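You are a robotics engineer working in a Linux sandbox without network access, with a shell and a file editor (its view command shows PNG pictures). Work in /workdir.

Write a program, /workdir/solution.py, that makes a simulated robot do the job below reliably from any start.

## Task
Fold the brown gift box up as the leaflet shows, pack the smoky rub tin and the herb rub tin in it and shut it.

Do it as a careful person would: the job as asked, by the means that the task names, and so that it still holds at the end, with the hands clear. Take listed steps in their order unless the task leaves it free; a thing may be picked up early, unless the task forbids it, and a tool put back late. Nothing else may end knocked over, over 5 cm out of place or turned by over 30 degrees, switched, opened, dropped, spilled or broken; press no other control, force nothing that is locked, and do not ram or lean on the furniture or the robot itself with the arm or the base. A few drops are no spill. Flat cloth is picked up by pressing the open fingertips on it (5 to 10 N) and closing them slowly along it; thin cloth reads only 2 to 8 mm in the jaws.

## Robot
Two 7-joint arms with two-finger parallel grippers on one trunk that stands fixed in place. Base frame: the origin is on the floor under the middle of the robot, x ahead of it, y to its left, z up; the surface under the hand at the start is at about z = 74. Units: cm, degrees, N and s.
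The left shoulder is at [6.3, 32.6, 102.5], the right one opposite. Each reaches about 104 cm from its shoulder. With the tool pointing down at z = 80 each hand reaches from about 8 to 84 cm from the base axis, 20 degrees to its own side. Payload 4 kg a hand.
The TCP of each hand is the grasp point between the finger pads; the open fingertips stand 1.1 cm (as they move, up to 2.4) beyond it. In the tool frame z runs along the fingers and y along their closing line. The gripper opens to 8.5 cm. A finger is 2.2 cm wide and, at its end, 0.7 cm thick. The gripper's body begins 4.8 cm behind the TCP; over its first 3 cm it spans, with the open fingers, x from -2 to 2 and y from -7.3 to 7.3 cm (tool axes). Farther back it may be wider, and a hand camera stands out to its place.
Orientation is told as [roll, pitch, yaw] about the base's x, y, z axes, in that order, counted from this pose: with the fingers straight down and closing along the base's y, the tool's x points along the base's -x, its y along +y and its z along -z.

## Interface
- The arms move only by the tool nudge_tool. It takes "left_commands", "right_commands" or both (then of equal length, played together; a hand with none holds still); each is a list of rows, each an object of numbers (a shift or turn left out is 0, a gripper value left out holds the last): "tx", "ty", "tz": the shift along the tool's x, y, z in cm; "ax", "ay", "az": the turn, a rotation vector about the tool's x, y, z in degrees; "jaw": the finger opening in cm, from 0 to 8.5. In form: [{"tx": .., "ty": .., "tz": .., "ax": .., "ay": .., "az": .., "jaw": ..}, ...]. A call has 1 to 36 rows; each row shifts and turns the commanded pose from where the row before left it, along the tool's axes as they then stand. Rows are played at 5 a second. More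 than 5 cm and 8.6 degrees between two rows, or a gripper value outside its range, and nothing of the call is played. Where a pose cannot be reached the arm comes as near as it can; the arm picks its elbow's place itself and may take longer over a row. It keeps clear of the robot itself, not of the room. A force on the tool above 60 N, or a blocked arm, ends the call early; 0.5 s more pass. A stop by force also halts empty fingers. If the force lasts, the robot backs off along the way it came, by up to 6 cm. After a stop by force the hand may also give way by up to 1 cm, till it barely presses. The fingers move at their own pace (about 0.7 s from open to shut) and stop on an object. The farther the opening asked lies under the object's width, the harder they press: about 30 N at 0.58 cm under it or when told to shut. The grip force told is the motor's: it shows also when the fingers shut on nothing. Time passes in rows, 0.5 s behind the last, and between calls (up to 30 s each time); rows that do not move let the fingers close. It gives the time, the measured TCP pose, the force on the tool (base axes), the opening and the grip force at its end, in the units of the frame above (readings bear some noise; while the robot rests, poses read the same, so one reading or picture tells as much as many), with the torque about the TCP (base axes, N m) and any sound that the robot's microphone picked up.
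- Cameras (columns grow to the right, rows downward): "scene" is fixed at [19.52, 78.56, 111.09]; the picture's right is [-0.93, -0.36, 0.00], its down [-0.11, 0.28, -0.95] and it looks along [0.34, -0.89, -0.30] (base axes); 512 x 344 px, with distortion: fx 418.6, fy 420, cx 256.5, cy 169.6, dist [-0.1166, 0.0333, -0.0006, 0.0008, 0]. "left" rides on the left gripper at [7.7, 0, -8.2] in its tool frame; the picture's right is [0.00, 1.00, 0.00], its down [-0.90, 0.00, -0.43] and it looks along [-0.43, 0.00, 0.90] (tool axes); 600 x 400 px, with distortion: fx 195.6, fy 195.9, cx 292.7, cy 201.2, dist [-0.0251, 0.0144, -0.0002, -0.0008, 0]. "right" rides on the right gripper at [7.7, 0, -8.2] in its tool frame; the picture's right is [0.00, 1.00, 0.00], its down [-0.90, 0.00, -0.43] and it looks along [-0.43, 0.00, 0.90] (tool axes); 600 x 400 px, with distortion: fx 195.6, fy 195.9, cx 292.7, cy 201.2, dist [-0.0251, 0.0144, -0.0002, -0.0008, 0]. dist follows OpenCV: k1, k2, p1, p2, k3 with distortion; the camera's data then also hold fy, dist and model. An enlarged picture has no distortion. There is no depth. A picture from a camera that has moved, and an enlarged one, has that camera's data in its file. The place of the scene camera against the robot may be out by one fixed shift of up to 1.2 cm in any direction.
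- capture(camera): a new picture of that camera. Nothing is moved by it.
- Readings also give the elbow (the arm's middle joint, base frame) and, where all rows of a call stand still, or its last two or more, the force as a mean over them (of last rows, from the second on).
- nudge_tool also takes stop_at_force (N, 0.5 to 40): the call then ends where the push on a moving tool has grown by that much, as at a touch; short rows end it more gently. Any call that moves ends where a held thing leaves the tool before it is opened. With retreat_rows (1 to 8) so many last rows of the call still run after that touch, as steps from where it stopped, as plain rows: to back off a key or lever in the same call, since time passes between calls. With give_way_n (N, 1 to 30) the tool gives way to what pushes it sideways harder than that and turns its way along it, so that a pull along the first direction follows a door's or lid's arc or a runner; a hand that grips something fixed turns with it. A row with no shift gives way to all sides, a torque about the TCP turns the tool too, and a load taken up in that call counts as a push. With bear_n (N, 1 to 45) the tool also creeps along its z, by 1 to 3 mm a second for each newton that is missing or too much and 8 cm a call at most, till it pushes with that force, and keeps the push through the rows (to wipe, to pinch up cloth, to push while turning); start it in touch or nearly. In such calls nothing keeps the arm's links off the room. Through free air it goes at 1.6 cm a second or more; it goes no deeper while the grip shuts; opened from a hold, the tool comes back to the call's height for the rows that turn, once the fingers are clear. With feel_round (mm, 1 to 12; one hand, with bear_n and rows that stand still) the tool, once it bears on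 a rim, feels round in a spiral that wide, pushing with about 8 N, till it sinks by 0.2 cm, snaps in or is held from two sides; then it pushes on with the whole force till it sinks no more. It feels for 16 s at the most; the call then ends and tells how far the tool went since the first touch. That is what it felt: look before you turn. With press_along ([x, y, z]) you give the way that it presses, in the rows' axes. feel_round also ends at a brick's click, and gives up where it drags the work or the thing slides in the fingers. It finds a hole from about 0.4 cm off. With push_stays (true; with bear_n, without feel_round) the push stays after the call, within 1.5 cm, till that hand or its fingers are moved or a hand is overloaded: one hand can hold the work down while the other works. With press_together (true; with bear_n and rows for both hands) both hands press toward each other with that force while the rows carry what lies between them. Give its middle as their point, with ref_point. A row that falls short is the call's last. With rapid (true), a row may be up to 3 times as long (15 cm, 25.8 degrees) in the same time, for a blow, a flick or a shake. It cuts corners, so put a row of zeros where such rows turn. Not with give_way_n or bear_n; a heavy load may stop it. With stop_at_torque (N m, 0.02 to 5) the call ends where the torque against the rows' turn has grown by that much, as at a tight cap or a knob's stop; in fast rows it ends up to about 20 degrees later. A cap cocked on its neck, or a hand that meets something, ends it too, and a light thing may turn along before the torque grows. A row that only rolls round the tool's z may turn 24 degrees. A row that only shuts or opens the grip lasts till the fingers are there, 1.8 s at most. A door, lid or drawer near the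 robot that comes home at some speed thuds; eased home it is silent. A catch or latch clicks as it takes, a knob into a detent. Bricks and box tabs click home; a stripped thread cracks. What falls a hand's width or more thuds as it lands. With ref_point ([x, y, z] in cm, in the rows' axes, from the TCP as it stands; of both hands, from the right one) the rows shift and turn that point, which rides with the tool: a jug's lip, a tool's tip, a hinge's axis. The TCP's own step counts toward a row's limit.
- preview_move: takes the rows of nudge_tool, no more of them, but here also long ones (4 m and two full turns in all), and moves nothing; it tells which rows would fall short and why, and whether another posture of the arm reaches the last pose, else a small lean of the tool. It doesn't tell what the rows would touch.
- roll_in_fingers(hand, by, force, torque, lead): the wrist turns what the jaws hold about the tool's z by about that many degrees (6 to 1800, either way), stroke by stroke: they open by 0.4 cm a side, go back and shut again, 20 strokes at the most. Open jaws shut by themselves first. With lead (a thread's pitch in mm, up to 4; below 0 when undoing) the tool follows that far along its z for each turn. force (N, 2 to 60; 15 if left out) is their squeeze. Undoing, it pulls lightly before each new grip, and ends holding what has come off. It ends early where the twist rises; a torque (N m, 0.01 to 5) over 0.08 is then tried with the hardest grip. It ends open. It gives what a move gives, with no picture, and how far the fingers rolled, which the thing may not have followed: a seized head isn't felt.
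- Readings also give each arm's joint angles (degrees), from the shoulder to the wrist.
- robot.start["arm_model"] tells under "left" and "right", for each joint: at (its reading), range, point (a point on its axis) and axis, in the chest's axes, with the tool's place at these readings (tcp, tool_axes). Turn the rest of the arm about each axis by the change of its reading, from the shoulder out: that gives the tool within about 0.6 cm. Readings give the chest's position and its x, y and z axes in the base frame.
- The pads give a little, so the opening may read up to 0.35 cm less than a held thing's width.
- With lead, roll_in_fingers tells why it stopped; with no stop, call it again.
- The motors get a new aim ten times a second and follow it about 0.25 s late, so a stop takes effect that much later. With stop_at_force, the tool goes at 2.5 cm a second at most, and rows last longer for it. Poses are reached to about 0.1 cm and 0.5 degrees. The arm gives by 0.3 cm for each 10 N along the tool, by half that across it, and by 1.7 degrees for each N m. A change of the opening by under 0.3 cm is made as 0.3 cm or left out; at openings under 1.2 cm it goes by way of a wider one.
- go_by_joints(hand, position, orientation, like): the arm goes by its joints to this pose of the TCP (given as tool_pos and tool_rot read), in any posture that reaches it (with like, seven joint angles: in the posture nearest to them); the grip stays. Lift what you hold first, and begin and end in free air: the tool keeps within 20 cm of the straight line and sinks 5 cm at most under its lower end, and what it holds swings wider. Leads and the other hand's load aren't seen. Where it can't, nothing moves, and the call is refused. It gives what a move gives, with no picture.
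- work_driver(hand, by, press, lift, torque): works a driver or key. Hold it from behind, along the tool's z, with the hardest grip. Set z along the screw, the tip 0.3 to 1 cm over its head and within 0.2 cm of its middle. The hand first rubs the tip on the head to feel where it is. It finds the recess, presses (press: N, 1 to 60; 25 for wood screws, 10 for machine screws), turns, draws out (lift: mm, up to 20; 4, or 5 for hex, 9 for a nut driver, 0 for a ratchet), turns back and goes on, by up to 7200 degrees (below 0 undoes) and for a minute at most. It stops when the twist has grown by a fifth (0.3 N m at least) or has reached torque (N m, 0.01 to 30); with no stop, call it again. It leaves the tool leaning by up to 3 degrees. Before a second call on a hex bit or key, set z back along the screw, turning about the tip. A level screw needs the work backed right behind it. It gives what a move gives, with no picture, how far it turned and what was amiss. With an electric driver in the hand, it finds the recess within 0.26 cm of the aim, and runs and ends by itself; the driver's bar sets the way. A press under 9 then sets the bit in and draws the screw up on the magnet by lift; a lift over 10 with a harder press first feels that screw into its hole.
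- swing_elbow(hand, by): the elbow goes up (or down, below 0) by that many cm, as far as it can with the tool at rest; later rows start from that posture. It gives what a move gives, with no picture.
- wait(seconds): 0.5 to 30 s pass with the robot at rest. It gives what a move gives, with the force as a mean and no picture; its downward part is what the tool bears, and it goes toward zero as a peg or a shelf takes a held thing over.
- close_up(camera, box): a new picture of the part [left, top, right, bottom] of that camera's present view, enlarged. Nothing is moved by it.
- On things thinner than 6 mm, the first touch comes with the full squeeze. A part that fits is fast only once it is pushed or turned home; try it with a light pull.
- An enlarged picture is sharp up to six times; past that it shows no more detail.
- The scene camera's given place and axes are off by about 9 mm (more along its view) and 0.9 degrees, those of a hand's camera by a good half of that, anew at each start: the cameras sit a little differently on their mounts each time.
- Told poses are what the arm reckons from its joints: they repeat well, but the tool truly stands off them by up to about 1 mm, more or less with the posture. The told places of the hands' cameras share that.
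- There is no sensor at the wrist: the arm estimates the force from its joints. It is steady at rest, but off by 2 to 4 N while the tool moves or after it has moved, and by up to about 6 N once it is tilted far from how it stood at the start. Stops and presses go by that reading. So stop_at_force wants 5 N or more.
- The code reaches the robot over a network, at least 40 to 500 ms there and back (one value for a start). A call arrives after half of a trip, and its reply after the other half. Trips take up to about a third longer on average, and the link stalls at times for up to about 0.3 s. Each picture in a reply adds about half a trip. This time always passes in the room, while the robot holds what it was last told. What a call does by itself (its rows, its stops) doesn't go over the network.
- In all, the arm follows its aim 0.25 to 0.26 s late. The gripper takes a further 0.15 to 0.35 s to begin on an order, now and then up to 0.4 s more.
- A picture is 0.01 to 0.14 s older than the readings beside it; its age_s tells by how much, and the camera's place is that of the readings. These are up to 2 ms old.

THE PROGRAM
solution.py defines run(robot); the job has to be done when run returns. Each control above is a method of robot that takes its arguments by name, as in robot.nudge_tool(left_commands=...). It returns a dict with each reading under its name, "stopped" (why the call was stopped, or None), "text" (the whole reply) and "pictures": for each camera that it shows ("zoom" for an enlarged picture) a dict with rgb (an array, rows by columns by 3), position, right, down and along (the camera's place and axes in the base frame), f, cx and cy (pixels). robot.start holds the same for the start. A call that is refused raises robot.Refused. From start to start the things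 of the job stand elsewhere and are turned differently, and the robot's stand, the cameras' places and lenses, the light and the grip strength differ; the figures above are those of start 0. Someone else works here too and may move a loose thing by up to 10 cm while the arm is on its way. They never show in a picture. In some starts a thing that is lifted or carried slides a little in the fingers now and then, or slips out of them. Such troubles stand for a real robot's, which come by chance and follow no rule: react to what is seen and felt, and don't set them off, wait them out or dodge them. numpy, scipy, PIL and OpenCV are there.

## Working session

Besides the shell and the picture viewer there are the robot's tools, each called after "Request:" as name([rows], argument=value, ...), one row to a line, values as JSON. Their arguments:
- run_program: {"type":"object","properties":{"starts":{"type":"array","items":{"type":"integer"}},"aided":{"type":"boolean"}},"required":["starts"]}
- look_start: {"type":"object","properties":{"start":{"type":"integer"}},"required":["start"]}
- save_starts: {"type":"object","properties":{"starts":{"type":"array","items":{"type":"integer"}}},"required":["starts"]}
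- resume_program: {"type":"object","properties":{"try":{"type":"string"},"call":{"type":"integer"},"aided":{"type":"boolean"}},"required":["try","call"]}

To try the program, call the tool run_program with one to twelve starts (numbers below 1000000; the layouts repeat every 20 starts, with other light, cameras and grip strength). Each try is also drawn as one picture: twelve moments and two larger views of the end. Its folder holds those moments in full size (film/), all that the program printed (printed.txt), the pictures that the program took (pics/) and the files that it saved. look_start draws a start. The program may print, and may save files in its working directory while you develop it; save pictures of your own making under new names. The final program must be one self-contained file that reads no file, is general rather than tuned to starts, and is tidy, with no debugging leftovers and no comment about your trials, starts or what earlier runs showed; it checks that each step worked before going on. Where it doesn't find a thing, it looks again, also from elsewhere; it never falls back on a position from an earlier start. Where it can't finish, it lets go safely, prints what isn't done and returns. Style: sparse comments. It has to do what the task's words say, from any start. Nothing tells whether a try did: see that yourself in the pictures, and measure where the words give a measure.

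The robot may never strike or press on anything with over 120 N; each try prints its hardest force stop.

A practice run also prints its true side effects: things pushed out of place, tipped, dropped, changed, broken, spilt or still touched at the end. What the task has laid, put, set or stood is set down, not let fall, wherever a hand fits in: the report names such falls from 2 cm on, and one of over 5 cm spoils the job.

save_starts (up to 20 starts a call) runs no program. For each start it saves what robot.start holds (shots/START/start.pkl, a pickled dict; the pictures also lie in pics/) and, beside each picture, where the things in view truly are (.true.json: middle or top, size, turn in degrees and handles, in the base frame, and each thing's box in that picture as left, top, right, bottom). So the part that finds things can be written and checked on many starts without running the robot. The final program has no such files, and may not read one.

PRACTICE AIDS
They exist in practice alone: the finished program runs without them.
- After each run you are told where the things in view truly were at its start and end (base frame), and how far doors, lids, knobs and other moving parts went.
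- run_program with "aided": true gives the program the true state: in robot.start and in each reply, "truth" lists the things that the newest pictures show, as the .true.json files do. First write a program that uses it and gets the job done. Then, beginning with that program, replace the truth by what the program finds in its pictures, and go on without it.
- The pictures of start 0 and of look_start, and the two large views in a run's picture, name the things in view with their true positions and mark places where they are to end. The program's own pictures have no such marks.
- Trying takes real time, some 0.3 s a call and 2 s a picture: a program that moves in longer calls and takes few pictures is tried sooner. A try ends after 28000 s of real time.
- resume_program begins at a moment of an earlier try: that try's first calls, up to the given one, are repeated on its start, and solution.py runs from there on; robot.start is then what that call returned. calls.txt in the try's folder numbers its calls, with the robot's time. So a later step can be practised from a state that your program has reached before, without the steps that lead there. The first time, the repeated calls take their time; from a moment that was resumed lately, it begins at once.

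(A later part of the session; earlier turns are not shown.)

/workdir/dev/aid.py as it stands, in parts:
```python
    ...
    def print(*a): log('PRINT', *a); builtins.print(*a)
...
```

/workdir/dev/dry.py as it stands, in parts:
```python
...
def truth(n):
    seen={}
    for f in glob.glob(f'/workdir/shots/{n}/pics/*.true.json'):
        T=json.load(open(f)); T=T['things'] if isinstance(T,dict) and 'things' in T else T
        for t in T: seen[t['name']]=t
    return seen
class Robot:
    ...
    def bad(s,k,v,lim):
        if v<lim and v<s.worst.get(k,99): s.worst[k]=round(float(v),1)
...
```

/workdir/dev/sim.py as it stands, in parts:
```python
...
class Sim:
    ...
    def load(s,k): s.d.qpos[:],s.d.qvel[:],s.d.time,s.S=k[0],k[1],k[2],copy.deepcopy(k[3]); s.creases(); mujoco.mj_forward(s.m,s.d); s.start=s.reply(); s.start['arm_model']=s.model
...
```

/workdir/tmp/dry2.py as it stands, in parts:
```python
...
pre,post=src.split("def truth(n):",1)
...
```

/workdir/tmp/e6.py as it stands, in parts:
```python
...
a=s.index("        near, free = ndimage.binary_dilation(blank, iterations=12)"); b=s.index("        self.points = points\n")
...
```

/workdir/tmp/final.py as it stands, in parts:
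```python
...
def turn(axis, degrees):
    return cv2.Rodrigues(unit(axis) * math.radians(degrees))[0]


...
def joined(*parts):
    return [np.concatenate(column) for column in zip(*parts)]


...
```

```bash
cd /workdir && cat > tmp/m1.py <<'E'
import sys,glob,json,cv2,numpy as np
d=sys.argv[1]; t0,t1=map(float,sys.argv[2:4])
caps=[l.split() for l in open(d+'/calls.txt') if 'capture' in l]
pics=sorted(p for p in glob.glob(d+'/pics/*.png') if not p.split('/')[-1].startswith('000'))
ims=[]
for c,p in zip(caps,pics):
    t=float(c[1])
    if t0<=t<=t1:
        im=cv2.imread(p); j=json.load(open(p[:-3]+'json'))
        print(c[:2],p.split('/')[-1],j['position'],j['along'])
        cv2.putText(im,f"{c[0]} {t} {p.split('/')[-1]}",(5,20),0,0.6,(0,0,255),2)
        ims.append(cv2.resize(im,(390,260),interpolation=cv2.INTER_AREA))
while len(ims)%4: ims.append(ims[0]*0)
cv2.imwrite('tmp/a.png',np.vstack([np.hstack(ims[i:i+4]) for i in range(0,len(ims),4)]))
E
python3 tmp/m1.py runs/041_start193 685 850
```

```text
['286', '690.6'] 331_left.png [51.66, 14.37, 110.84] [0.0031, -0.079, -0.9969]
['287', '690.9'] 332_right.png [51.75, -17.52, 110.82] [0.0057, 0.0763, -0.997]
['290', '698.9'] 335_left.png [60.83, 21.08, 94.84] [-0.0511, -0.9266, -0.3724]
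['291', '699.1'] 336_right.png [51.75, -17.51, 110.82] [0.0057, 0.0763, -0.997]
['305', '747.2'] 352_left.png [51.82, 14.4, 110.88] [0.0072, -0.0786, -0.9968]
['306', '747.5'] 353_right.png [51.97, -17.37, 110.78] [0.0042, 0.0762, -0.9971]
['309', '757.5'] 356_left.png [51.82, 14.4, 110.88] [0.0072, -0.0786, -0.9968]
['310', '757.9'] 357_right.png [60.0, -24.02, 95.66] [-0.0926, 0.9223, -0.3752]
['323', '792.4'] 371_left.png [51.51, 13.97, 110.85] [0.0109, -0.0759, -0.997]
['324', '792.7'] 372_right.png [51.73, -17.94, 110.74] [0.0041, 0.0817, -0.9966]
['328', '804.5'] 376_left.png [43.85, 24.57, 110.58] [0.0067, 0.431, -0.9024]
['329', '804.9'] 377_right.png [59.82, -23.8, 95.75] [-0.1022, 0.9223, -0.3727]
['338', '831.9'] 387_left.png [47.98, 2.91, 110.79] [0.0067, -0.0707, -0.9975]
['339', '832.2'] 388_right.png [48.23, -28.84, 110.75] [0.0008, 0.0836, -0.9965]
['344', '843.1'] 393_left.png [43.82, 11.47, 110.56] [0.009, 0.431, -0.9023]
['345', '843.5'] 394_right.png [64.37, -15.15, 102.17] [-0.6331, 0.3733, -0.6781]
```

View /workdir/tmp/a.png

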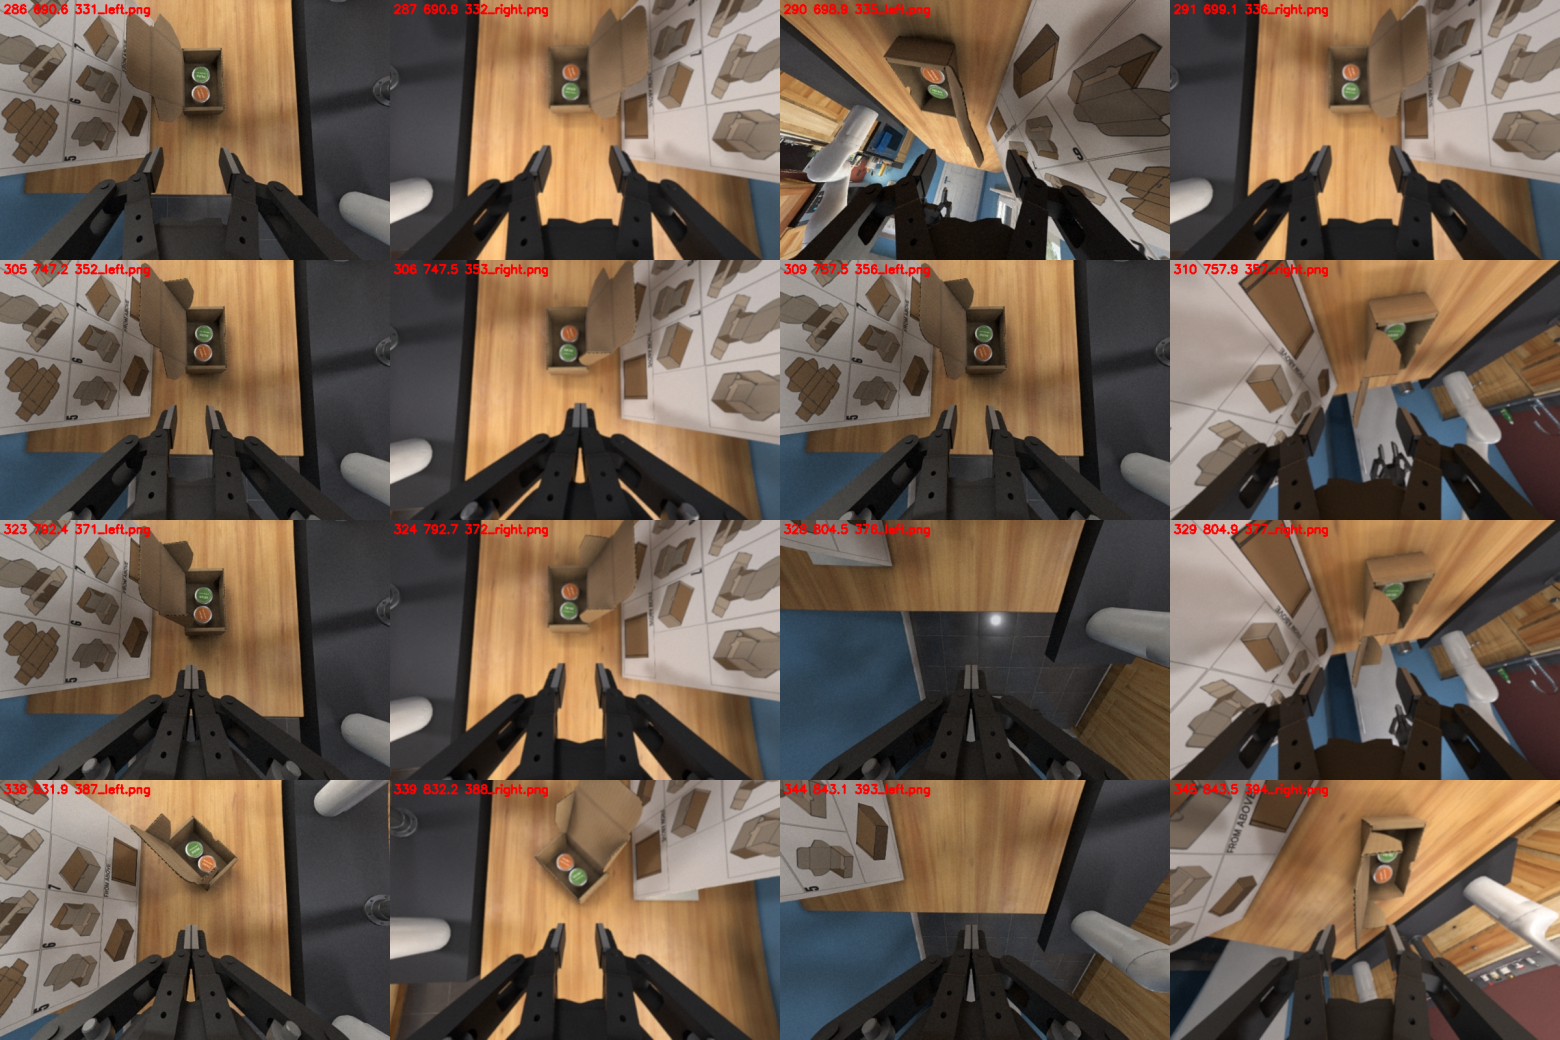

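```bash
cd /workdir && cat > tmp/m2.py <<'E'
import sys,glob,json,cv2,numpy as np
d=sys.argv[1]; t0,t1=map(float,sys.argv[2:4])
caps=[l.split() for l in open(d+'/calls.txt') if 'capture' in l]
pics=sorted(p for p in glob.glob(d+'/pics/*.png') if not p.split('/')[-1].startswith('000'))
for c,p in zip(caps,pics):
    t=float(c[1])
    if not t0<=t<=t1: continue
    im=cv2.imread(p); j=json.load(open(p[:-3]+'json'))
    if j['along'][2]>-0.97: continue
    A=np.array([j['right'],j['down'],j['along']]); K=np.array([[j['f'],0,j['cx']],[0,j['fy'],j['cy']],[0,0,1]])
    out=[]
    for y in (-22,-17,-12,4,8,13):
        xs=np.arange(55,70,0.05); P=np.c_[xs,xs*0+y,xs*0+74]
        q=(P-j['position'])@A.T
        px=cv2.projectPoints(q,np.zeros(3),np.zeros(3),K,np.array(j['dist'],float))[0][:,0].astype(np.float32)
        v=cv2.remap(im,px[None],None,cv2.INTER_LINEAR)[0].astype(float)+10
        w=np.log(v[:,2]/v[:,0]); g=np.convolve(w,np.r_[-np.ones(6),np.ones(6)]/6,'same'); g[:8]=g[-8:]=0
        out.append(f'{xs[g.argmax()]:.1f}({g.max():.2f})' if g.max()>0.2 else '    -     ')
    print(c[0],t,p.split('/')[-1],*out)
E
python3 tmp/m2.py runs/041_start193 0 950; echo; ls runs | grep 173; python3 tmp/m2.py runs/$(ls runs | grep 173 | tail -1) 0 950
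```

```text
7 25.1 010_left.png 60.5(0.21) 60.8(0.25) 61.0(0.30) 62.0(0.30) 62.2(0.31) 62.6(0.31)
8 25.4 011_right.png 61.3(0.24) 61.5(0.27) 61.8(0.29) 62.7(0.24) 62.9(0.25) 63.2(0.26)
26 63.4 034_left.png 60.6(0.20) 60.8(0.25) 61.1(0.29) 62.1(0.29) 62.3(0.30) 62.6(0.29)
27 63.7 035_right.png 61.4(0.23) 61.5(0.26) 61.8(0.29) 62.7(0.25) 62.9(0.27) 63.1(0.27)
31 70.4 040_right.png 61.0(0.27) 60.4(0.70)     -          -          -          -     
33 72.1 042_right.png     -          -          -          -          -          -     
44 88.9 056_left.png 60.5(0.24) 60.8(0.22) 61.0(0.28) 62.0(0.27) 62.2(0.32) 62.5(0.30)
45 89.2 057_right.png 61.3(0.23) 61.5(0.26) 61.8(0.29) 62.7(0.25) 62.9(0.24) 63.2(0.26)
68 147.0 088_left.png 60.5(0.21) 60.8(0.27) 61.0(0.26) 62.0(0.27) 62.2(0.29) 62.5(0.31)
69 147.3 089_right.png 61.2(0.22) 61.5(0.24) 61.7(0.29) 62.6(0.26) 62.8(0.26) 63.1(0.25)
104 231.9 130_left.png     -      60.7(0.25) 61.0(0.28) 62.0(0.30) 62.2(0.28) 62.5(0.32)
105 232.2 131_right.png 61.3(0.21) 61.5(0.25) 61.8(0.29) 62.6(0.28) 62.8(0.28) 63.1(0.24)
120 269.7 149_left.png     -          -          -          -      62.4(0.27) 62.6(0.30)
121 270.0 150_right.png 61.1(0.24) 61.4(0.25) 61.6(0.25)     -          -          -     
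125 282.3 155_left.png     -          -          -          -      62.4(0.28) 62.7(0.30)
152 356.7 186_left.png     -          -          -          -      62.5(0.21) 62.7(0.31)
153 357.0 187_right.png 61.2(0.23) 61.4(0.24) 61.7(0.26)     -          -          -     
158 372.4 192_right.png 61.2(0.22) 61.4(0.26) 61.7(0.28)     -          -          -     
185 457.5 223_left.png     -          -          -      63.4(0.23) 63.5(0.31) 63.5(0.32)
186 457.8 224_right.png 63.8(0.21) 63.7(0.26) 63.8(0.27)     -          -          -     
191 473.0 229_right.png 63.8(0.22) 63.8(0.24) 63.9(0.26)     -          -          -     
217 537.9 258_left.png     -          -          -      63.4(0.23) 63.4(0.28) 63.5(0.32)
218 538.2 259_right.png 57.1(0.23) 63.8(0.23) 63.8(0.25)     -          -          -     
222 558.2 263_left.png     -          -          -      63.4(0.21) 63.4(0.32) 63.5(0.33)
248 620.7 291_left.png     -          -          -      63.4(0.22) 63.4(0.28) 63.5(0.32)
249 621.0 292_right.png 63.8(0.21) 63.8(0.23) 63.8(0.26)     -          -          -     
267 658.6 311_left.png     -          -          -          -      63.5(0.31) 63.5(0.30)
268 658.9 312_right.png 63.8(0.21) 63.8(0.23) 63.8(0.25)     -          -          -     
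286 690.6 331_left.png     -          -          -      63.4(0.25) 63.5(0.31) 63.5(0.31)
287 690.9 332_right.png     -      63.8(0.25) 63.8(0.27)     -          -          -     
291 699.1 336_right.png     -      63.8(0.24) 63.8(0.27)     -          -          -     
305 747.2 352_left.png     -          -          -      63.4(0.26) 63.5(0.26) 63.5(0.34)
306 747.5 353_right.png 63.8(0.22) 63.7(0.26) 63.7(0.28)     -          -          -     
309 757.5 356_left.png     -          -          -      63.4(0.21) 63.5(0.28) 63.5(0.32)
323 792.4 371_left.png     -          -          -      63.4(0.25) 63.4(0.35) 63.5(0.28)
324 792.7 372_right.png 57.3(0.22) 63.7(0.26) 63.8(0.30)     -          -          -     
338 831.9 387_left.png 63.3(0.31)     -      63.4(0.25) 63.4(0.31) 63.5(0.35) 63.6(0.35)
339 832.2 388_right.png 63.8(0.22) 63.8(0.26) 63.9(0.27)     -          -          -     
356 874.4 406_left.png     -      63.3(0.24) 63.3(0.32) 63.4(0.36) 63.5(0.33) 63.6(0.33)
357 874.8 407_right.png 63.8(0.23) 63.9(0.24) 63.8(0.28) 63.9(0.25) 64.0(0.26) 64.0(0.25)
374 928.9 425_left.png 63.2(0.24) 63.2(0.25) 63.3(0.29) 63.4(0.32) 63.5(0.33) 63.6(0.33)
375 929.2 426_right.png 63.8(0.23) 63.8(0.30) 63.8(0.31) 63.9(0.25) 63.9(0.26) 63.9(0.26)

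040_start173
7 23.6 010_left.png 60.9(0.21) 61.2(0.21) 61.4(0.27) 62.3(0.28) 62.5(0.32) 62.8(0.34)
8 23.8 011_right.png 60.4(0.25) 60.7(0.31) 60.9(0.31) 61.9(0.31) 62.1(0.30) 62.4(0.32)
26 57.5 034_left.png     -      61.2(0.22) 61.5(0.25) 62.3(0.26) 62.6(0.29) 62.8(0.31)
27 57.8 035_right.png     -      60.6(0.28) 60.9(0.32) 61.8(0.31) 62.1(0.28) 62.3(0.30)
31 64.0 040_right.png 68.7(0.23) 60.1(0.73)     -          -          -          -     
33 65.6 042_right.png     -          -          -          -          -          -     
44 81.5 056_left.png     -      61.2(0.22) 61.4(0.27) 62.3(0.27) 62.5(0.30) 62.8(0.31)
45 81.6 057_right.png 60.3(0.24) 60.6(0.28) 60.9(0.30) 61.9(0.30) 62.1(0.26) 62.4(0.29)
68 136.7 088_left.png     -      62.1(0.23) 62.6(0.26)     -      64.7(0.26) 65.2(0.29)
69 136.9 089_right.png 61.0(0.22) 61.4(0.25) 62.0(0.31)     -      64.1(0.31) 64.7(0.27)
104 217.8 130_left.png     -      62.1(0.20)     -          -      64.7(0.28) 65.2(0.28)
105 218.0 131_right.png 61.0(0.23) 61.5(0.25) 62.0(0.33)     -      64.2(0.23) 64.8(0.27)
120 255.2 149_left.png     -          -          -      64.5(0.29) 64.9(0.24) 65.4(0.31)
121 255.3 150_right.png 57.4(0.22) 69.1(0.31) 62.2(0.25)     -          -          -     
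125 267.0 155_left.png     -          -          -      64.5(0.29) 64.9(0.23) 65.4(0.33)
152 339.2 186_left.png     -          -          -      64.4(0.24) 64.9(0.22) 65.4(0.28)
153 339.4 187_right.png 61.0(0.21) 69.1(0.31) 62.1(0.26)     -          -          -     
158 353.7 192_right.png 61.0(0.22) 69.2(0.31) 62.2(0.26)     -          -          -     
185 435.6 223_left.png     -          -          -          -      65.3(0.21) 65.7(0.29)
186 435.8 224_right.png 62.0(0.24) 62.4(0.28) 63.0(0.21)     -          -          -     
191 450.3 230_right.png 62.0(0.21) 62.4(0.27) 62.9(0.25)     -          -          -     
216 511.0 257_left.png     -          -          -          -      65.3(0.23) 65.7(0.31)
217 511.2 258_right.png 57.2(0.24) 62.4(0.28) 62.9(0.24)     -          -          -     
221 530.2 263_left.png     -          -          -      64.9(0.21) 65.3(0.23) 65.7(0.28)
249 592.7 293_left.png     -          -          -          -      65.3(0.24) 65.7(0.30)
250 592.9 294_right.png 61.9(0.25) 62.4(0.27) 62.9(0.22)     -          -          -     
268 626.8 313_left.png     -          -          -          -      65.3(0.24) 65.7(0.32)
269 627.0 314_right.png 62.0(0.23) 62.5(0.28) 62.9(0.24)     -          -          -     
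287 656.1 333_left.png     -          -          -      64.9(0.21) 65.3(0.27) 65.7(0.29)
288 656.3 334_right.png 58.4(0.23) 62.4(0.26) 62.9(0.25)     -          -          -     
292 663.9 338_right.png 62.0(0.24) 62.5(0.29) 63.0(0.27)     -          -          -     
306 710.6 353_left.png     -          -          -          -      65.3(0.25) 65.7(0.32)
307 710.8 354_right.png 62.0(0.24) 62.4(0.25) 62.9(0.34)     -          -          -     
310 719.3 358_left.png     -          -          -          -      65.2(0.26) 65.7(0.30)
324 752.6 372_left.png     -          -          -      64.9(0.23) 65.3(0.27) 65.7(0.32)
325 752.8 373_right.png 62.0(0.26) 62.4(0.28) 62.8(0.30)     -          -          -     
338 782.5 387_left.png 63.2(0.28)     -          -      65.0(0.30) 65.3(0.32) 65.7(0.32)
339 782.7 388_right.png 62.0(0.27) 62.5(0.28) 62.9(0.26)     -          -      65.2(0.28)
356 822.4 406_left.png 62.6(0.23)     -      63.5(0.26) 64.9(0.30) 65.3(0.33) 65.7(0.30)
357 822.6 407_right.png 62.0(0.27) 62.5(0.32) 63.0(0.30) 64.4(0.30) 64.8(0.29) 65.3(0.27)
374 873.6 425_left.png 62.6(0.22) 63.0(0.21) 63.5(0.28) 64.9(0.27) 65.3(0.37) 65.7(0.29)
375 873.8 426_right.png 62.0(0.29) 62.5(0.32) 63.0(0.32) 64.4(0.29) 64.8(0.31) 65.2(0.28)
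```

```bash
cd /workdir && cat tmp/dry2.py dev/dry.py; cat src/d_moves.py src/e_sides.py
```

```text
import sys,pickle
from PIL import Image
src=open('/workdir/dev/dry.py').read()
src=src.replace("bench=Bench([View(st['pictures'][h],np.zeros(6),job.arms.spheres()) for h in HANDS],b)","run=[k for k in C if int(k[-3:])%20==n][0]; bench=Bench([mkview(r) for r in C[run][0]],Frame(*C[run][1]))")
rep=open('/workdir/dev/rep.py').read()
import re
pre,post=src.split("def truth(n):",1)
exec(pre)
exec(re.search(r'def mkview.*?(?=\ndef |\n[a-zA-Z_])',rep,re.S).group(0))
C,lay=pickle.load(open('/workdir/tmp/surveys.pk','rb'))
exec("def truth(n):"+post)
"""Kinematic dry run of the whole job with ideal outcomes: room between the arms, to the joints' limits and to the card."""
import sys,glob,pickle,json,os,collections; os.chdir('/workdir/tmp')
for _f in sorted(glob.glob('/workdir/src/*.py')): exec(compile(open(_f).read(),_f,'exec'))
def truth(n):
    seen={}
    for f in glob.glob(f'/workdir/shots/{n}/pics/*.true.json'):
        T=json.load(open(f)); T=T['things'] if isinstance(T,dict) and 'things' in T else T
        for t in T: seen[t['name']]=t
    return seen
class Robot:
    class Refused(Exception): pass
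    def __init__(s,st):
        s.start=st; s.L={h:Linkage(st['arm_model'][h],st['chest position']) for h in HANDS}; s.q={h:np.array(st[h+'_joint angles']) for h in HANDS}
        s.P={h:(np.array(st[h+'_tool_pos']),Rotation.from_euler('xyz',st[h+'_tool_rot'],degrees=True).as_matrix()@DOWN) for h in HANDS}; s.jaw=dict.fromkeys(HANDS,8.5); s.t=0; s.worst={}; s.job=None; s.swings=0
    def pose(s,h): p,R=s.P[h]; return Pose(p+R[:,2]*finger_length(s.jaw[h]),R,s.jaw[h])
    def reply(s):
        r={'t':s.t,'stopped':None,'heard':'click'}
        for h in HANDS:
            r[h+'_tool_pos']=s.P[h][0]; r[h+'_tool_rot']=Rotation.from_matrix(s.P[h][1]@DOWN).as_euler('xyz',degrees=True); r[h+'_grip_width']=s.jaw[h]; r[h+'_ft_force']=[0,0,30]; r[h+'_grasp_force']=0; r[h+'_joint angles']=s.q[h]
        return r
    def where(s):
        f=sys._getframe(2); names=[]
        while f:
            if f.f_code.co_name not in ('go','move','<lambda>','<genexpr>','see_to','nudge_tool','<listcomp>'): names.append(f.f_code.co_name)
            f=f.f_back
        return '<'.join(names[:2]) if names[0] in ('travel','rise','swing') else names[0]
    def bad(s,k,v,lim):
        if v<lim and v<s.worst.get(k,99): s.worst[k]=round(float(v),1)
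    def nudge_tool(s,left_commands=None,right_commands=None,**k):
        C={h:c for h,c in zip(HANDS,(left_commands,right_commands)) if c}; w=s.where(); n=len(next(iter(C.values())))
        for i in range(n):
            for h,c in C.items():
                r=c[i]; p,R=s.P[h]; s.P[h]=p+R@[r['tx'],r['ty'],r['tz']],R@Rotation.from_rotvec([r['ax'],r['ay'],r['az']],degrees=True).as_matrix(); s.jaw[h]=r.get('jaw',s.jaw[h])
                assert np.linalg.norm([r['tx'],r['ty'],r['tz']])<=5 and np.linalg.norm([r['ax'],r['ay'],r['az']])<=8.6
                s.q[h],room=s.L[h].solve(s.pose(h),s.q[h]); q=s.q[h]; lim=s.L[h].limits; j=np.minimum(q-lim[:,0],lim[:,1]-q).argmin()
                s.bad(f'{w} {h[0]}q{j+1 if room>-100 else "far"}',min(q[j]-lim[j,0],lim[j,1]-q[j]) if room>-100 else -99,-14 if j in (0,2,4) else -3)
            if i%2==0 or i==n-1:
                A={h:s.L[h].spheres(s.q[h]) for h in HANDS}; Hh={h:hand_spheres(s.pose(h)) for h in HANDS}
                s.bad(w+' ARM',min(clearance(joined(A['left'],Hh['left']),A['right']),clearance(A['left'],Hh['right'])),2); s.bad(w+' HAND',clearance(Hh['left'],Hh['right']),1.0 if 'travel' in w else 0.3)
                if w.startswith(('travel','rise')) and s.job.box:
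                    key=(s.job.box,str(s.job.folds))
                    if getattr(s,'key',0)!=key: s.key=key; s.pts=placed(np.array([s.job.box[:3]]),Card(s.job.folds).points)[0]
                    for h in C: s.bad(w+' CARD',clearance(Hh[h],(s.pts,np.zeros(len(s.pts)))),0.7)
        s.t+=n*.2+.7; return s.reply()
    def wait(s,seconds): s.t+=seconds; return s.reply()
    def go_by_joints(s,hand,position,orientation,like):
        s.P[hand]=np.array(position),Rotation.from_euler('xyz',orientation,degrees=True).as_matrix()@DOWN; s.q[hand]=s.L[hand].solve(s.pose(hand),np.array(like))[0]; s.t+=8; s.swings+=1; return s.reply()
class Blind:
    def sees(s,p): return [False]
def dry(n):
    global locate,find_tin,best_frame,match,holds_tin
    st=pickle.load(open(f'/workdir/shots/{n}/start.pkl','rb')); T=truth(n); b=T['brown gift box']; b=Frame(*b['centre'][:2],b['yaw']); r=Robot(st); job=r.job=Job(r)
    bench=Bench([View(st['pictures'][h],np.zeros(6),job.arms.spheres()) for h in HANDS],b)
    def survey():
        job.box,job.bench,job.views=b,bench,[Blind()]; t=np.clip(b.point((0,5,0)),(36,-25,0),(58,25,TABLE)); job.eyes.look_again(t,1); job.eyes.look(t)
    job.survey=survey; job.eyes.view=lambda *a:Blind(); job.check_grip=lambda h:None
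    locate=lambda v,box,be,ex:(box,{**be,**ex[0]},1); best_frame=lambda v,c,b,*a:b; match=lambda *a:1; holds_tin=lambda *a:True
    find_tin=lambda v,name,*a:job.tins[name]*(1,1,0)+(0,0,TABLE+2.4) if name in job.tins else np.array(T[name+' rub tin']['centre'])+(0,0,1.2)
    job.let_go=lambda:None
    try:
        for part in job.steps(): pass
    except Failed as e: print('FAILED',part,e)
    p=job.plan; print(n,f'{r.t:.0f}s sw{r.swings}',p and (p.handle.hand[0],*[np.round(f[:2]).astype(int).tolist() for f in p[3:6]],p.closer[0]),', '.join(f'{k} {v}' for k,v in r.worst.items()),flush=True)
if __name__=='__main__':
    for n in sys.argv[1:]: dry(int(n))


def along(angle, end=FRONT):
    """Up a front or back wall that is folded by this angle."""
    return np.array([0, end * cos(angle), sin(angle)])


def inward(angle, end=FRONT):
    return np.array([0, -end * sin(angle), cos(angle)])


def on_wall(x, height, angle, off=0.0, end=FRONT):
    return np.array([x, end * HALF_DEPTH, CARD / 2]) + along(angle, end) * height + inward(angle, end) * off


def lean(x=0.0, y=0.0):
    return unit([math.tan(math.radians(x)), math.tan(math.radians(y)), 1])


def touching(box, point, normal, up, camera, step, jaw=0.0, card=CARD / 2):
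    """The pose in which the fingertips just touch a panel through this point."""
    pose, normal = box.pose(point, up, camera, jaw, step), unit(box.vector(normal))
    corner = np.abs(normal @ pose.R[:, :2]) @ (1.1, PAD + jaw / 2)
    return pose.but(normal * (card + corner))


class Handle(NamedTuple):
    """Where a hand clamps the front wall, which serves as the blank's handle."""
    hand: str
    camera: np.ndarray
    x: float = 0.0
    height: float = 1.8
    cant: float = 0.0

    def pose(self, box, angle, jaw=0.0, step=SLOW):
        return box.pose(on_wall(self.x, self.height, angle), along(angle) * cos(self.cant) + X * sin(self.cant), self.camera, jaw, step)


def edge_pusher(box, handle, angle, into, z=0.0, step=CREEP):
    """The outer finger's pad against the front wall's edge."""
    pad = on_wall(handle.x, WALL, angle) + (0, into, z - CARD / 2)
    return box.pose(pad - along(-6) * 2, inward(-6), handle.camera, 4.0, step)


def anchor(box, handle, bearing, camera, z, step=FAST):
    """Shut fingers on the floor, leaning away."""
    away = np.array([sin(bearing), cos(bearing), 0])
    return touching(box, (handle.x / 5, 2.6, CARD / 2 + z), Z, Z * cos(33) + away * sin(33), np.cross(away, Z) * camera, step)


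def lift_front_wall(arms, box, handle, bearing, side):
    """One hand holds the floor down; the other pushes on the flat wall's edge, so that friction lifts it, and clamps it."""
    hand, other = handle.hand, OTHER[handle.hand]
    holder = lambda z, step: anchor(box, handle, bearing, side, z, step)
    pusher = lambda *args: edge_pusher(box, handle, *args)
    arms.move({other: [holder(0.4, EASY), holder(-1.9, CREEP)], hand: [pusher(0, -1.2, 0.6, EASY), pusher(0, -1.2, -0.05)]})
    arms.go(hand, pusher(0, 0.2, -0.2), pusher(0, 1.6, -0.2))
    arms.go(hand, pusher(4, 1.6, 0, 0.1), *[pusher(angle, 1.6, 0, SLOW) for angle in (12, 20, 28, 34)], pusher(20, 0.8, 0, SLOW), pusher(0, -0.5, 0, SLOW))
    # The wall now stands a little open, so that its edge comes to lie well up the pad.
    arms.go(hand, pusher(7, 1.5, -0.65), *[pusher(angle, 1.5, -0.65, SLOW) for angle in range(15, 48, 8)])
    arms.go(hand, pusher(60, 1.2, -1.6), handle.pose(box, 84, 3.7, CREEP).but(box.vector((0, 1.7, 0.6))))
    arms.go(hand, *[handle.pose(box, 84, 0, CREEP)] * 4)
    arms.go(other, holder(1, EASY), holder(1, FAST).backed(12))


def overfold(arms, box, handle):
    """Card springs back by half, so the wall is folded far past upright."""
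    arms.go(handle.hand, *[handle.pose(box, angle) for angle in range(95, 136, 8)],
            *[handle.pose(box, angle, step=EASY) for angle in range(122, 69, -13)])


def carry(arms, handle, frames, angle):
    arms.go(handle.hand, *[handle.pose(frame, angle + 2, step=0.9).but(Z * 0.8) for frame in frames], handle.pose(frames[-1], angle - 2))


def over_handle(box, handle, angle):
    return handle.pose(box, max(angle, 76), 4.0)._replace(tip=box.point(on_wall(handle.x, handle.height + 1.2, angle) - Z * 1.2)).backed(6)


def take_handle(arms, box, handle, angle):
    arms.go(handle.hand, over_handle(box, handle, angle).backed(-6, step=EASY))
    arms.go(handle.hand, *[handle.pose(box, max(angle, 76))] * 4)


def drop_handle(arms, box, handle, angle=72):
    open_jaws = handle.pose(box, angle, 3.0, EASY)
    arms.go(handle.hand, handle.pose(box, angle), open_jaws, open_jaws)
    arms.go(handle.hand, open_jaws.backed(7))


def lid_grip(box, x, wall, lid, step=SLOW, jaw=0.0, depth=2.1):
    """Jaws over the tuck and on the lid; both angles are taken from the table."""
    return box.pose(on_wall(x, WALL, wall, end=BACK) + along(lid, BACK) * (LID - depth), along(lid, BACK), -X, jaw, step)


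def lid_reach(box):
    return box.pose((3, 18.25, 7.9), along(18, BACK), -X, 8.0, EASY).backed(1.4)


def clamp_flat_lid(arms, box, handle, height):
    """The handle tips the blank, so that the other hand's jaws get round the lid, which stands this far off the table."""
    hand, other = handle.hand, OTHER[handle.hand]
    reach = lid_reach(box.of(other)).but(Z * height)
    offer = lambda angle, lift: handle.pose(box, angle, step=EASY).but(Z * lift)
    arms.travel(other, reach.backed(12, step=FAST))
    arms.go(hand, offer(55, 2), offer(40, 4), offer(28, 5))
    arms.go(other, reach)
    arms.go(other, *[reach.backed(-1.4, jaw=0.0)] * 3)
    arms.move({hand: [offer(45, 3), offer(65, 1), offer(80, 0)], other: [lid_grip(box.of(other), 3, 38, 45)]})


def clamp_raised_lid(arms, box, handle, wall, lid):
    hand, reach = OTHER[handle.hand], lid_grip(box.of(OTHER[handle.hand]), 3, wall, lid, EASY, 7.0)
    arms.travel(hand, reach.backed(11, step=FAST), 22)
    arms.go(hand, reach.backed(0.7))
    arms.go(hand, *[reach.but(jaw=0.0)] * 3)


def bear_down(arms, hand, pose):
    """Presses down from a pose with a bounded force, and gives the crease time to set."""
    press = 0
    for _ in range(9):
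        press += np.clip((36 - arms.force(hand)[2]) / 16, -0.4, 0.45)
        arms.go(hand, *[pose.but(-Z * press)] * 2)
    arms.wait(14)


def fold_back_wall(arms, box, handle, wall, lid):
    """The lid serves as the rod that pushes the back wall far over. Its ears meet the side flaps and give way only slowly."""
    hand, other = handle.hand, OTHER[handle.hand]
    crank = lambda *args: lid_grip(box.of(other), 3, *args)
    if lid > wall - 10:
        # Lid and wall are drawn straight to get their crease past its dead point.
        arms.go(other, crank(50, 60), crank(65, 75), crank(80, 88), crank(67, 67).backed(1.3), crank(62, 47).backed(1.3), crank(62, 28), crank(78, 40))
    arms.move({other: [crank(95, 55), crank(115, 74), crank(135, 92)], hand: [handle.pose(box, 60)]})
    arms.go(other, crank(150, 96), crank(162, 96, CREEP))
    bear_down(arms, other, crank(163, 96, CREEP))
    arms.move({other: [crank(140, 98), crank(120, 95), crank(100, 85), crank(90, 70)], hand: [handle.pose(box, 60)] * 8 + [handle.pose(box, 75)]})
    free = crank(90, 70, EASY, 3.0)
    arms.go(other, free, free)
    arms.go(other, free.backed(9))


def side_holder(hand):
    """The handle that leans away from the side at which this hand works."""
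    return Handle(OTHER[hand], -X, -2.6, 2.2, -28)


def press_handle(arms, box, handle, *angles):
    arms.go(handle.hand, *[handle.pose(box, angle).but(-Z * 0.5) for angle in angles])


def fold_ear(arms, hand, box, end):
    """The back ears stand bent outward by the overfold, and their wall gives way to the push. Returns False if the ear is caught."""
    start, last, give = (-45, 163, 8) if end == BACK else (0, 158, 0)

    def finger(angle, step=EASY, gap=0.0):
        wall = 90 + give * min(0, cos(angle))
        point = on_wall(EAR_X + 3.6 * cos(angle), 1.5, wall, 3.6 * sin(angle), end)
        normal = X * sin(angle) - inward(wall, end) * cos(angle)
        slants = ((54, 45, 45, 30), (19, 19, 5, -15), (25, 35, 35, 35)) if end == BACK else ((45, 45, 45, 30), (-6, -6, -2, 5), (35,) * 4)
        x, y, roll = (np.interp(angle, (-40, 0, 60, 150), slant) for slant in slants)
        return touching(box, point + normal * gap, normal, lean(x, y), turn(lean(x, y), roll * box.side) @ -Y, step)

    first, way = finger(start).but(box.vector(Y * end * 2.4)), [*range(start, last - 5, 20), last]
    arms.travel(hand, first.backed(9, step=FAST), 10)
    arms.go(hand, first)
    if not arms.go(hand, *[finger(angle, SLOW) for angle in way if angle < 70], stop_at_force=12):
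        arms.go(hand, arms.aim[hand].backed(8, step=EASY))
        return False
    arms.go(hand, *[finger(angle, SLOW) for angle in way if angle >= 70])
    arms.wait(8)
    arms.go(hand, *[finger(angle) for angle in range(last - 20, 60, -20)], finger(70, gap=1.0), finger(70, FAST, 1.0).backed(8))
    return True


def wedge(box, x, z, step=FAST):
    return box.pose((x, -1.0, z), lean(56, -8), -X, 0, step)


def raise_side(arms, hand, box, handle, rigid, y=-1.0):
    """The handle tips the blank so that the fingers get under the side flap, which they then lift.
    The front wall leans out meanwhile, or the flap would jam under its ear."""
    def finger(reach, angle, tilt, roll=0, step=EASY):
        point = (SIDE_X + reach * cos(angle), y, CARD / 2 + reach * sin(angle))
        up = lean(tilt, -14)
        return touching(box, point, (sin(angle), 0, -cos(angle)), up, turn(up, -roll) @ -X, step)

    front = 85 if rigid else 78
    level = handle.pose(box, front)
    M, pivot = turn(box.vector(Y) * box.side, -11), box.point((-SIDE_X, 0, 0))
    tipped = level._replace(tip=pivot + M @ (level.tip - pivot) + Z * 0.2, R=M @ level.R)
    arms.travel(hand, wedge(box, 24, 8), 12)
    arms.move({handle.hand: [level, tipped], hand: [wedge(box, 22.5, 1.25, EASY)]})
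    arms.go(hand, wedge(box, 17.8, 1.25, SLOW))
    press_handle(arms, box, handle, front)
    arms.go(hand, finger(9.2, 22, 56), finger(8.8, 40, 56), finger(6, 55, 56), finger(4.5, 72, 52))
    press_handle(arms, box, handle, 90)
    arms.go(hand, finger(4.5, 92, 45, 0, SLOW), finger(4.5, 88, 45, 45), finger(4.5, 88, 45, 90), finger(8.5, 91, 40, 90))


def rolling(box, angle, step=SLOW, y=-1.0):
    """One finger keeps the outer wall up while the other one holds the inner wall at this angle to it."""
    strip, reach, tilt = min(85, angle * 0.78), np.interp(angle, [90, 145], [3.4, 4.3]), np.interp(angle, [0, 90, 160], [35, 25, 0])
    hinge = np.array([SIDE_X - 0.69 * sin(strip), y, 5.66 + 0.69 * cos(strip)])
    normal, across = np.array([cos(angle), 0, sin(angle)]), np.array([cos(tilt), 0, -sin(tilt)])
    point = hinge + reach * np.array([-sin(angle), 0, cos(angle)]) + normal * CARD / 2 + across * PAD * (across @ normal > 0)
    jaw = (SIDE_X + CARD / 2 + 0.1 - point[0]) / cos(tilt) if angle >= 90 else np.interp(angle, [0, 90], [2, 4.9])
    up = np.array([sin(tilt), 0, cos(tilt)]) * cos(14) - Y * sin(14)
    return box.pose(point + across * jaw / 2, up, np.cross(up, across), jaw, step)


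def catch_side(arms, hand, box):
    """A side that has sprung back half rolled is stood up again by one finger, while the other one passes over it."""
    def jaws(x, z, step=SLOW):
        up, across = np.array([sin(48), 0, cos(48)]) * cos(14) - Y * sin(14), np.array([cos(48), 0, -sin(48)])
        return box.pose(np.array([x, -1.0, z]) - across * 2.75, up, np.cross(up, across), 5.5, step)

    arms.travel(hand, jaws(18.5, 3.4, FAST).backed(8), 14)
    arms.go(hand, jaws(18.5, 3.4, EASY), jaws(12, 3.4), jaws(SIDE_X + 0.4, 3.8))


def roll_inner_wall(arms, hand, box, start):
    arms.go(hand, rolling(box, start, EASY), *[rolling(box, angle) for angle in range(start, 91, 15)])
    arms.go(hand, *[rolling(box, angle, CREEP) for angle in range(100, 151, 10)])


def lock_inner_wall(arms, hand, box):
    """The jaws rise as they close, which eases the tab over the floor; then they draw it down into its slot."""
    def jaws(z, jaw, step):
        return box.pose((8.0, -1.0, z), lean(0, -14), Y, jaw, step)

    near, arms.heard = rolling(box, 158, CREEP), ''
    arms.go(hand, near, near)
    arms.go(hand, jaws(2.4, 0.55, 0.2), jaws(3.3, 0.55, 0.15))
    for depth in (0.0, -0.6):
        arms.go(hand, jaws(depth, 0.55, CREEP))
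        if 'click' in arms.heard:
            break
    arms.go(hand, jaws(1.6, 0.55, CREEP), *[jaws(1.6, 3, EASY)] * 2)
    arms.go(hand, jaws(1.6, 3, EASY).backed(8))
    return 'click' in arms.heard
```

```bash
cd /workdir && sed -n 156,190p runs/041_start193/calls.txt | tr '\n' ';'; echo; sed -n 44,72p runs/040_start173/calls.txt | tr '\n' ';'; ls shots | tr '\n' ' '; python3 - <<'E'
import json,glob
for n in range(20):
    f=glob.glob(f'/workdir/shots/{n}/pics/*scene*.true.json')
    j=json.load(open(f[0]))
    if n==0: print(j)
    for t in (j if isinstance(j,list) else j.get('things',j)):
        if 'leaflet' in t['name']: print(n,{k:v for k,v in t.items() if k not in('box','name')})
E
```

```text
156 371.9 s nudge_tool;157 372.0 s capture;158 372.4 s capture;159 374.1 s nudge_tool;160 376.0 s nudge_tool;161 377.9 s nudge_tool;162 378.8 s nudge_tool;163 385.7 s nudge_tool;164 387.8 s nudge_tool;165 392.2 s nudge_tool;166 395.4 s nudge_tool;167 404.0 s wait;168 406.5 s nudge_tool;169 407.4 s nudge_tool;170 408.3 s nudge_tool;171 410.5 s nudge_tool;172 412.4 s nudge_tool;173 415.8 s nudge_tool;174 419.1 s nudge_tool;175 427.8 s wait;176 430.6 s nudge_tool;177 431.5 s nudge_tool;178 434.4 s nudge_tool;179 436.1 s nudge_tool;180 438.5 s nudge_tool;181 443.6 s nudge_tool;182 445.5 s nudge_tool;183 456.1 s go_by_joints;184 457.3 s nudge_tool;185 457.5 s capture;186 457.8 s capture;187 462.1 s nudge_tool;188 470.0 s nudge_tool;189 472.5 s nudge_tool;190 472.7 s capture;
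44 81.5 s capture;45 81.6 s capture;46 84.1 s nudge_tool;47 86.1 s nudge_tool;48 89.7 s nudge_tool;49 93.5 s nudge_tool;50 93.6 s capture;51 93.8 s capture;52 96.4 s nudge_tool;53 99.3 s nudge_tool;54 103.8 s nudge_tool;55 107.7 s nudge_tool;56 109.7 s nudge_tool;57 112.1 s nudge_tool;58 113.7 s nudge_tool;59 114.5 s nudge_tool;60 117.7 s nudge_tool;61 120.9 s nudge_tool;62 126.7 s nudge_tool;63 128.3 s nudge_tool;64 129.9 s nudge_tool;65 131.3 s nudge_tool;66 134.6 s nudge_tool;67 136.6 s nudge_tool;68 136.7 s capture;69 136.9 s capture;70 139.6 s nudge_tool;71 140.4 s nudge_tool;72 148.2 s nudge_tool;0 1 10 109 11 12 13 14 15 16 17 18 19 2 29 3 4 49 5 6 69 7 8 89 9 {'time_s': 0.0, 'things': [{'name': 'brown gift box', 'centre': [44.9, 11.0, 74.1], 'size': [16.6, 10.3, 0.3], 'yaw': -150.0, 'tilt': 0, 'foot_top_z': [74.0, 74.3], 'box': [209, 222, 305, 254]}, {'name': 'smoky rub tin', 'centre': [43.3, 28.3, 75.2], 'size': [5.1, 5.1, 2.4], 'yaw': 111.0, 'tilt': 0, 'foot_top_z': [74.0, 76.4], 'box': [207, 267, 241, 298]}, {'name': 'brown gift box inside', 'top': [45.1, 10.7, 74.3], 'size': [12.2, 7.6], 'yaw': -150.0}, {'name': 'herb rub tin', 'centre': [43.3, -27.6, 75.2], 'size': [5.1, 5.1, 2.4], 'yaw': -75.0, 'tilt': 0, 'foot_top_z': [74.0, 76.4], 'box': [302, 164, 321, 178]}, {'name': 'brown gift box left front ear', 'centre': [49.9, 22.9, 74.1], 'handles': [[51.6, 23.4, 74.1]], 'moves': 'turns', 'axis': [0.5, -0.87, 0.0], 'pivot': [47.8, 21.9, 74.1], 'now': -0.0, 'shut_open': [90.0, 0.0], 'box': [187, 254, 216, 271]}, {'name': 'brown gift box right lid wing', 'centre': [44.8, -7.1, 74.1], 'handles': [[43.8, -9.0, 74.1]], 'moves': 'turns', 'axis': [-0.5, 0.87, 0.0], 'pivot': [46.4, -6.0, 74.1], 'now': 0.0, 'shut_open': [90.0, 0.0], 'box': [272, 196, 295, 211]}, {'name':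 'brown gift box front wall', 'centre': [41.0, 17.9, 74.1], 'moves': 'turns', 'axis': [0.87, 0.5, 0.0], 'pivot': [42.3, 15.5, 74.1], 'now': 0.0, 'shut_open': [90.0, 0.0], 'box': [214, 246, 313, 270]}, {'name': 'brown gift box left outer wall', 'centre': [54.5, 16.6, 74.1], 'moves': 'turns', 'axis': [0.5, -0.87, 0.0], 'pivot': [52.1, 15.2, 74.1], 'now': -0.0, 'shut_open': [90.0, 0.0], 'box': [180, 228, 213, 258]}, {'name': 'brown gift box left wall top', 'centre': [57.2, 18.1, 74.1], 'moves': 'turns', 'axis': [0.5, -0.87, 0.0], 'pivot': [56.9, 18.0, 74.1], 'now': -0.0, 'shut_open': [90.0, 0.0], 'box': [176, 230, 181, 257]}, {'name': 'brown gift box right back ear', 'centre': [39.9, -0.8, 74.1], 'handles': [[38.3, -1.3, 74.1]], 'moves': 'turns', 'axis': [-0.5, 0.87, 0.0], 'pivot': [42.0, 0.1, 74.1], 'now': 0.0, 'shut_open': [90.0, 0.0], 'box': [284, 210, 311, 222]}, {'name': 'brown gift box lid', 'centre': [52.7, -2.5, 74.1], 'moves': 'turns', 'axis': [-0.87, -0.5, 0.0], 'pivot': [50.2, 1.8, 74.1], 'now': -0.0, 'shut_open': [90.0, 0.0], 'box': [209, 194, 280, 216]}, {'name': 'brown gift box left inner wall', 'centre': [59.8, 19.6, 74.1], 'handles': [[61.5, 20.6, 74.1]], 'moves': 'turns', 'axis': [0.5, -0.87, 0.0], 'pivot': [57.5, 18.3, 74.1], 'now': -0.0, 'shut_open': [90.0, 0.0], 'box': [146, 231, 178, 259]}, {'name': 'brown gift box tuck flap', 'centre': [56.4, -8.9, 74.1], 'handles': [[57.2, -10.3, 74.1]], 'moves': 'turns', 'axis': [-0.87, -0.5, 0.0], 'pivot': [55.2, -6.8, 74.1], 'now': -0.0, 'shut_open': [90.0, 0.0], 'box': [211, 188, 269, 198]}, {'name': 'brown gift box back wall', 'centre': [48.9, 4.2, 74.1], 'moves': 'turns', 'axis': [-0.87, -0.5, 0.0], 'pivot': [47.5, 6.6, 74.1], 'now': -0.0, 'shut_open': [90.0, 0.0], 'box': [209, 211, 289, 228]}, {'name': 'brown gift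 box left back ear', 'centre': [57.7, 9.4, 74.1], 'handles': [[58.9, 10.6, 74.1]], 'moves': 'turns', 'axis': [0.5, -0.87, 0.0], 'pivot': [55.8, 8.1, 74.1], 'now': 0.0, 'shut_open': [90.0, 0.0], 'box': [186, 216, 211, 229]}, {'name': 'brown gift box right outer wall', 'centre': [35.3, 5.5, 74.1], 'moves': 'turns', 'axis': [-0.5, 0.87, 0.0], 'pivot': [37.7, 6.9, 74.1], 'now': -0.0, 'shut_open': [90.0, 0.0], 'box': [291, 219, 335, 247]}]}
6 {'centre': [77.5, -10.0, 87.3], 'size': [42.0, 19.3, 26.5], 'yaw': -85.0, 'tilt': 0, 'foot_top_z': [74.0, 100.5]}
13 {'centre': [71.7, -4.2, 87.3], 'size': [42.0, 19.3, 26.5], 'yaw': -93.0, 'tilt': 0, 'foot_top_z': [74.0, 100.5]}
```

```bash
cd /workdir && cat > tmp/dry3.py <<'E'
import sys
s=open('/workdir/tmp/dry2.py').read()
s=s.replace('exec("def truth(n):"+post)','''post=post.replace("""                if w.startswith(('travel','rise')) and s.job.box:""","""                for h in C:
                    if s.leaf is not None:
                        p,r=joined(Hh[h],A[h]); d=s.leaf.query(p)[0]-r; s.bad(w+' LEAF'+h[0]+str(d.argmin()),d.min(),LIM)
                if False:""").replace("job.let_go=lambda:None","job.let_go=lambda:None; r.leaf=leaf(T)").replace("', '.join(f'{k} {v}' for k,v in r.worst.items())","', '.join(f'{k} {v}' for k,v in r.worst.items() if 'LEAF' in k)")
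LIM=1.5
def leaf(T):
    t=[v for k,v in T.items() if 'leaflet' in k]
    if not t: print('no leaflet'); return None
    t=t[0]; u,v=np.mgrid[-21:21.1:0.5,0:1.01:0.015]; R=turn(Z,t['yaw'])
    P=np.c_[u.ravel(),-9.65+13.4*v.ravel(),26.5*v.ravel()]@R.T+(*t['centre'][:2],74); print('leaf',t['centre'],t['yaw'],end=' ')
    return spatial.cKDTree(P)
exec("def truth(n):"+post)''')
exec(s)
E
OMP_NUM_THREADS=1 python3 tmp/dry3.py 13 0 1 2 3 4 5 6 7 8 > tmp/d1.txt 2>&1 & OMP_NUM_THREADS=1 python3 tmp/dry3.py 9 10 11 12 14 15 16 17 18 19 > tmp/d2.txt 2>&1; wait; cat tmp/d1.txt tmp/d2.txt
```

```text
leaf [71.7, -4.2, 87.3] -93.0 13 809s sw9 ('l', [40, 4], [48, -2], [46, 17], 'l') fold_ear LEAFl5 -1.5, travel<fold_ear LEAFr5 -0.6, fold_ear LEAFr5 -2.1, fold_ear LEAFr8 1.3
no leaflet
0 840s sw13 ('l', [44, 4], [48, -2], [46, -21], 'r') 
no leaflet
1 814s sw9 ('l', [46, 6], [48, -2], [46, -21], 'r') 
no leaflet
2 820s sw9 ('l', [42, 2], [50, -12], [46, -21], 'r') 
no leaflet
3 825s sw9 ('r', [44, -4], [48, -2], [46, -21], 'r') 
no leaflet
4 803s sw10 ('r', [44, -4], [48, -2], [46, -21], 'r') 
no leaflet
5 800s sw9 ('r', [44, -4], [48, -2], [46, -21], 'r') 
leaf [77.5, -10.0, 87.3] -85.0 6 808s sw9 ('l', [44, 4], [48, -2], [46, -21], 'r') 
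no leaflet
7 833s sw11 ('l', [44, 4], [48, -2], [46, -21], 'r') 
no leaflet
8 809s sw12 ('r', [44, -4], [48, -2], [46, -21], 'r') 
no leaflet
9 810s sw13 ('l', [44, 4], [48, -2], [46, -21], 'r') 
no leaflet
10 833s sw11 ('l', [44, 4], [48, -2], [46, -21], 'r') 
no leaflet
11 787s sw9 ('l', [44, 4], [48, -2], [46, -21], 'r') 
no leaflet
12 813s sw13 ('r', [44, -14], [50, -12], [46, -21], 'r') 
no leaflet
14 857s sw13 ('r', [44, -4], [48, -2], [46, 21], 'l') 
no leaflet
15 764s sw9 ('l', [44, 6], [48, 2], [46, 21], 'l') 
no leaflet
16 826s sw9 ('l', [44, 4], [48, -2], [46, -21], 'r') 
no leaflet
17 828s sw9 ('r', [44, -4], [48, -2], [46, -21], 'r') 
Traceback (most recent call last):
  File "/workdir/tmp/dry3.py", line 15, in <module>
    exec(s)
    ~~~~^^^
  File "<string>", line 22, in <module>
  File "<string>", line 65, in <module>
  File "<string>", line 53, in dry
IndexError: list index out of range
```

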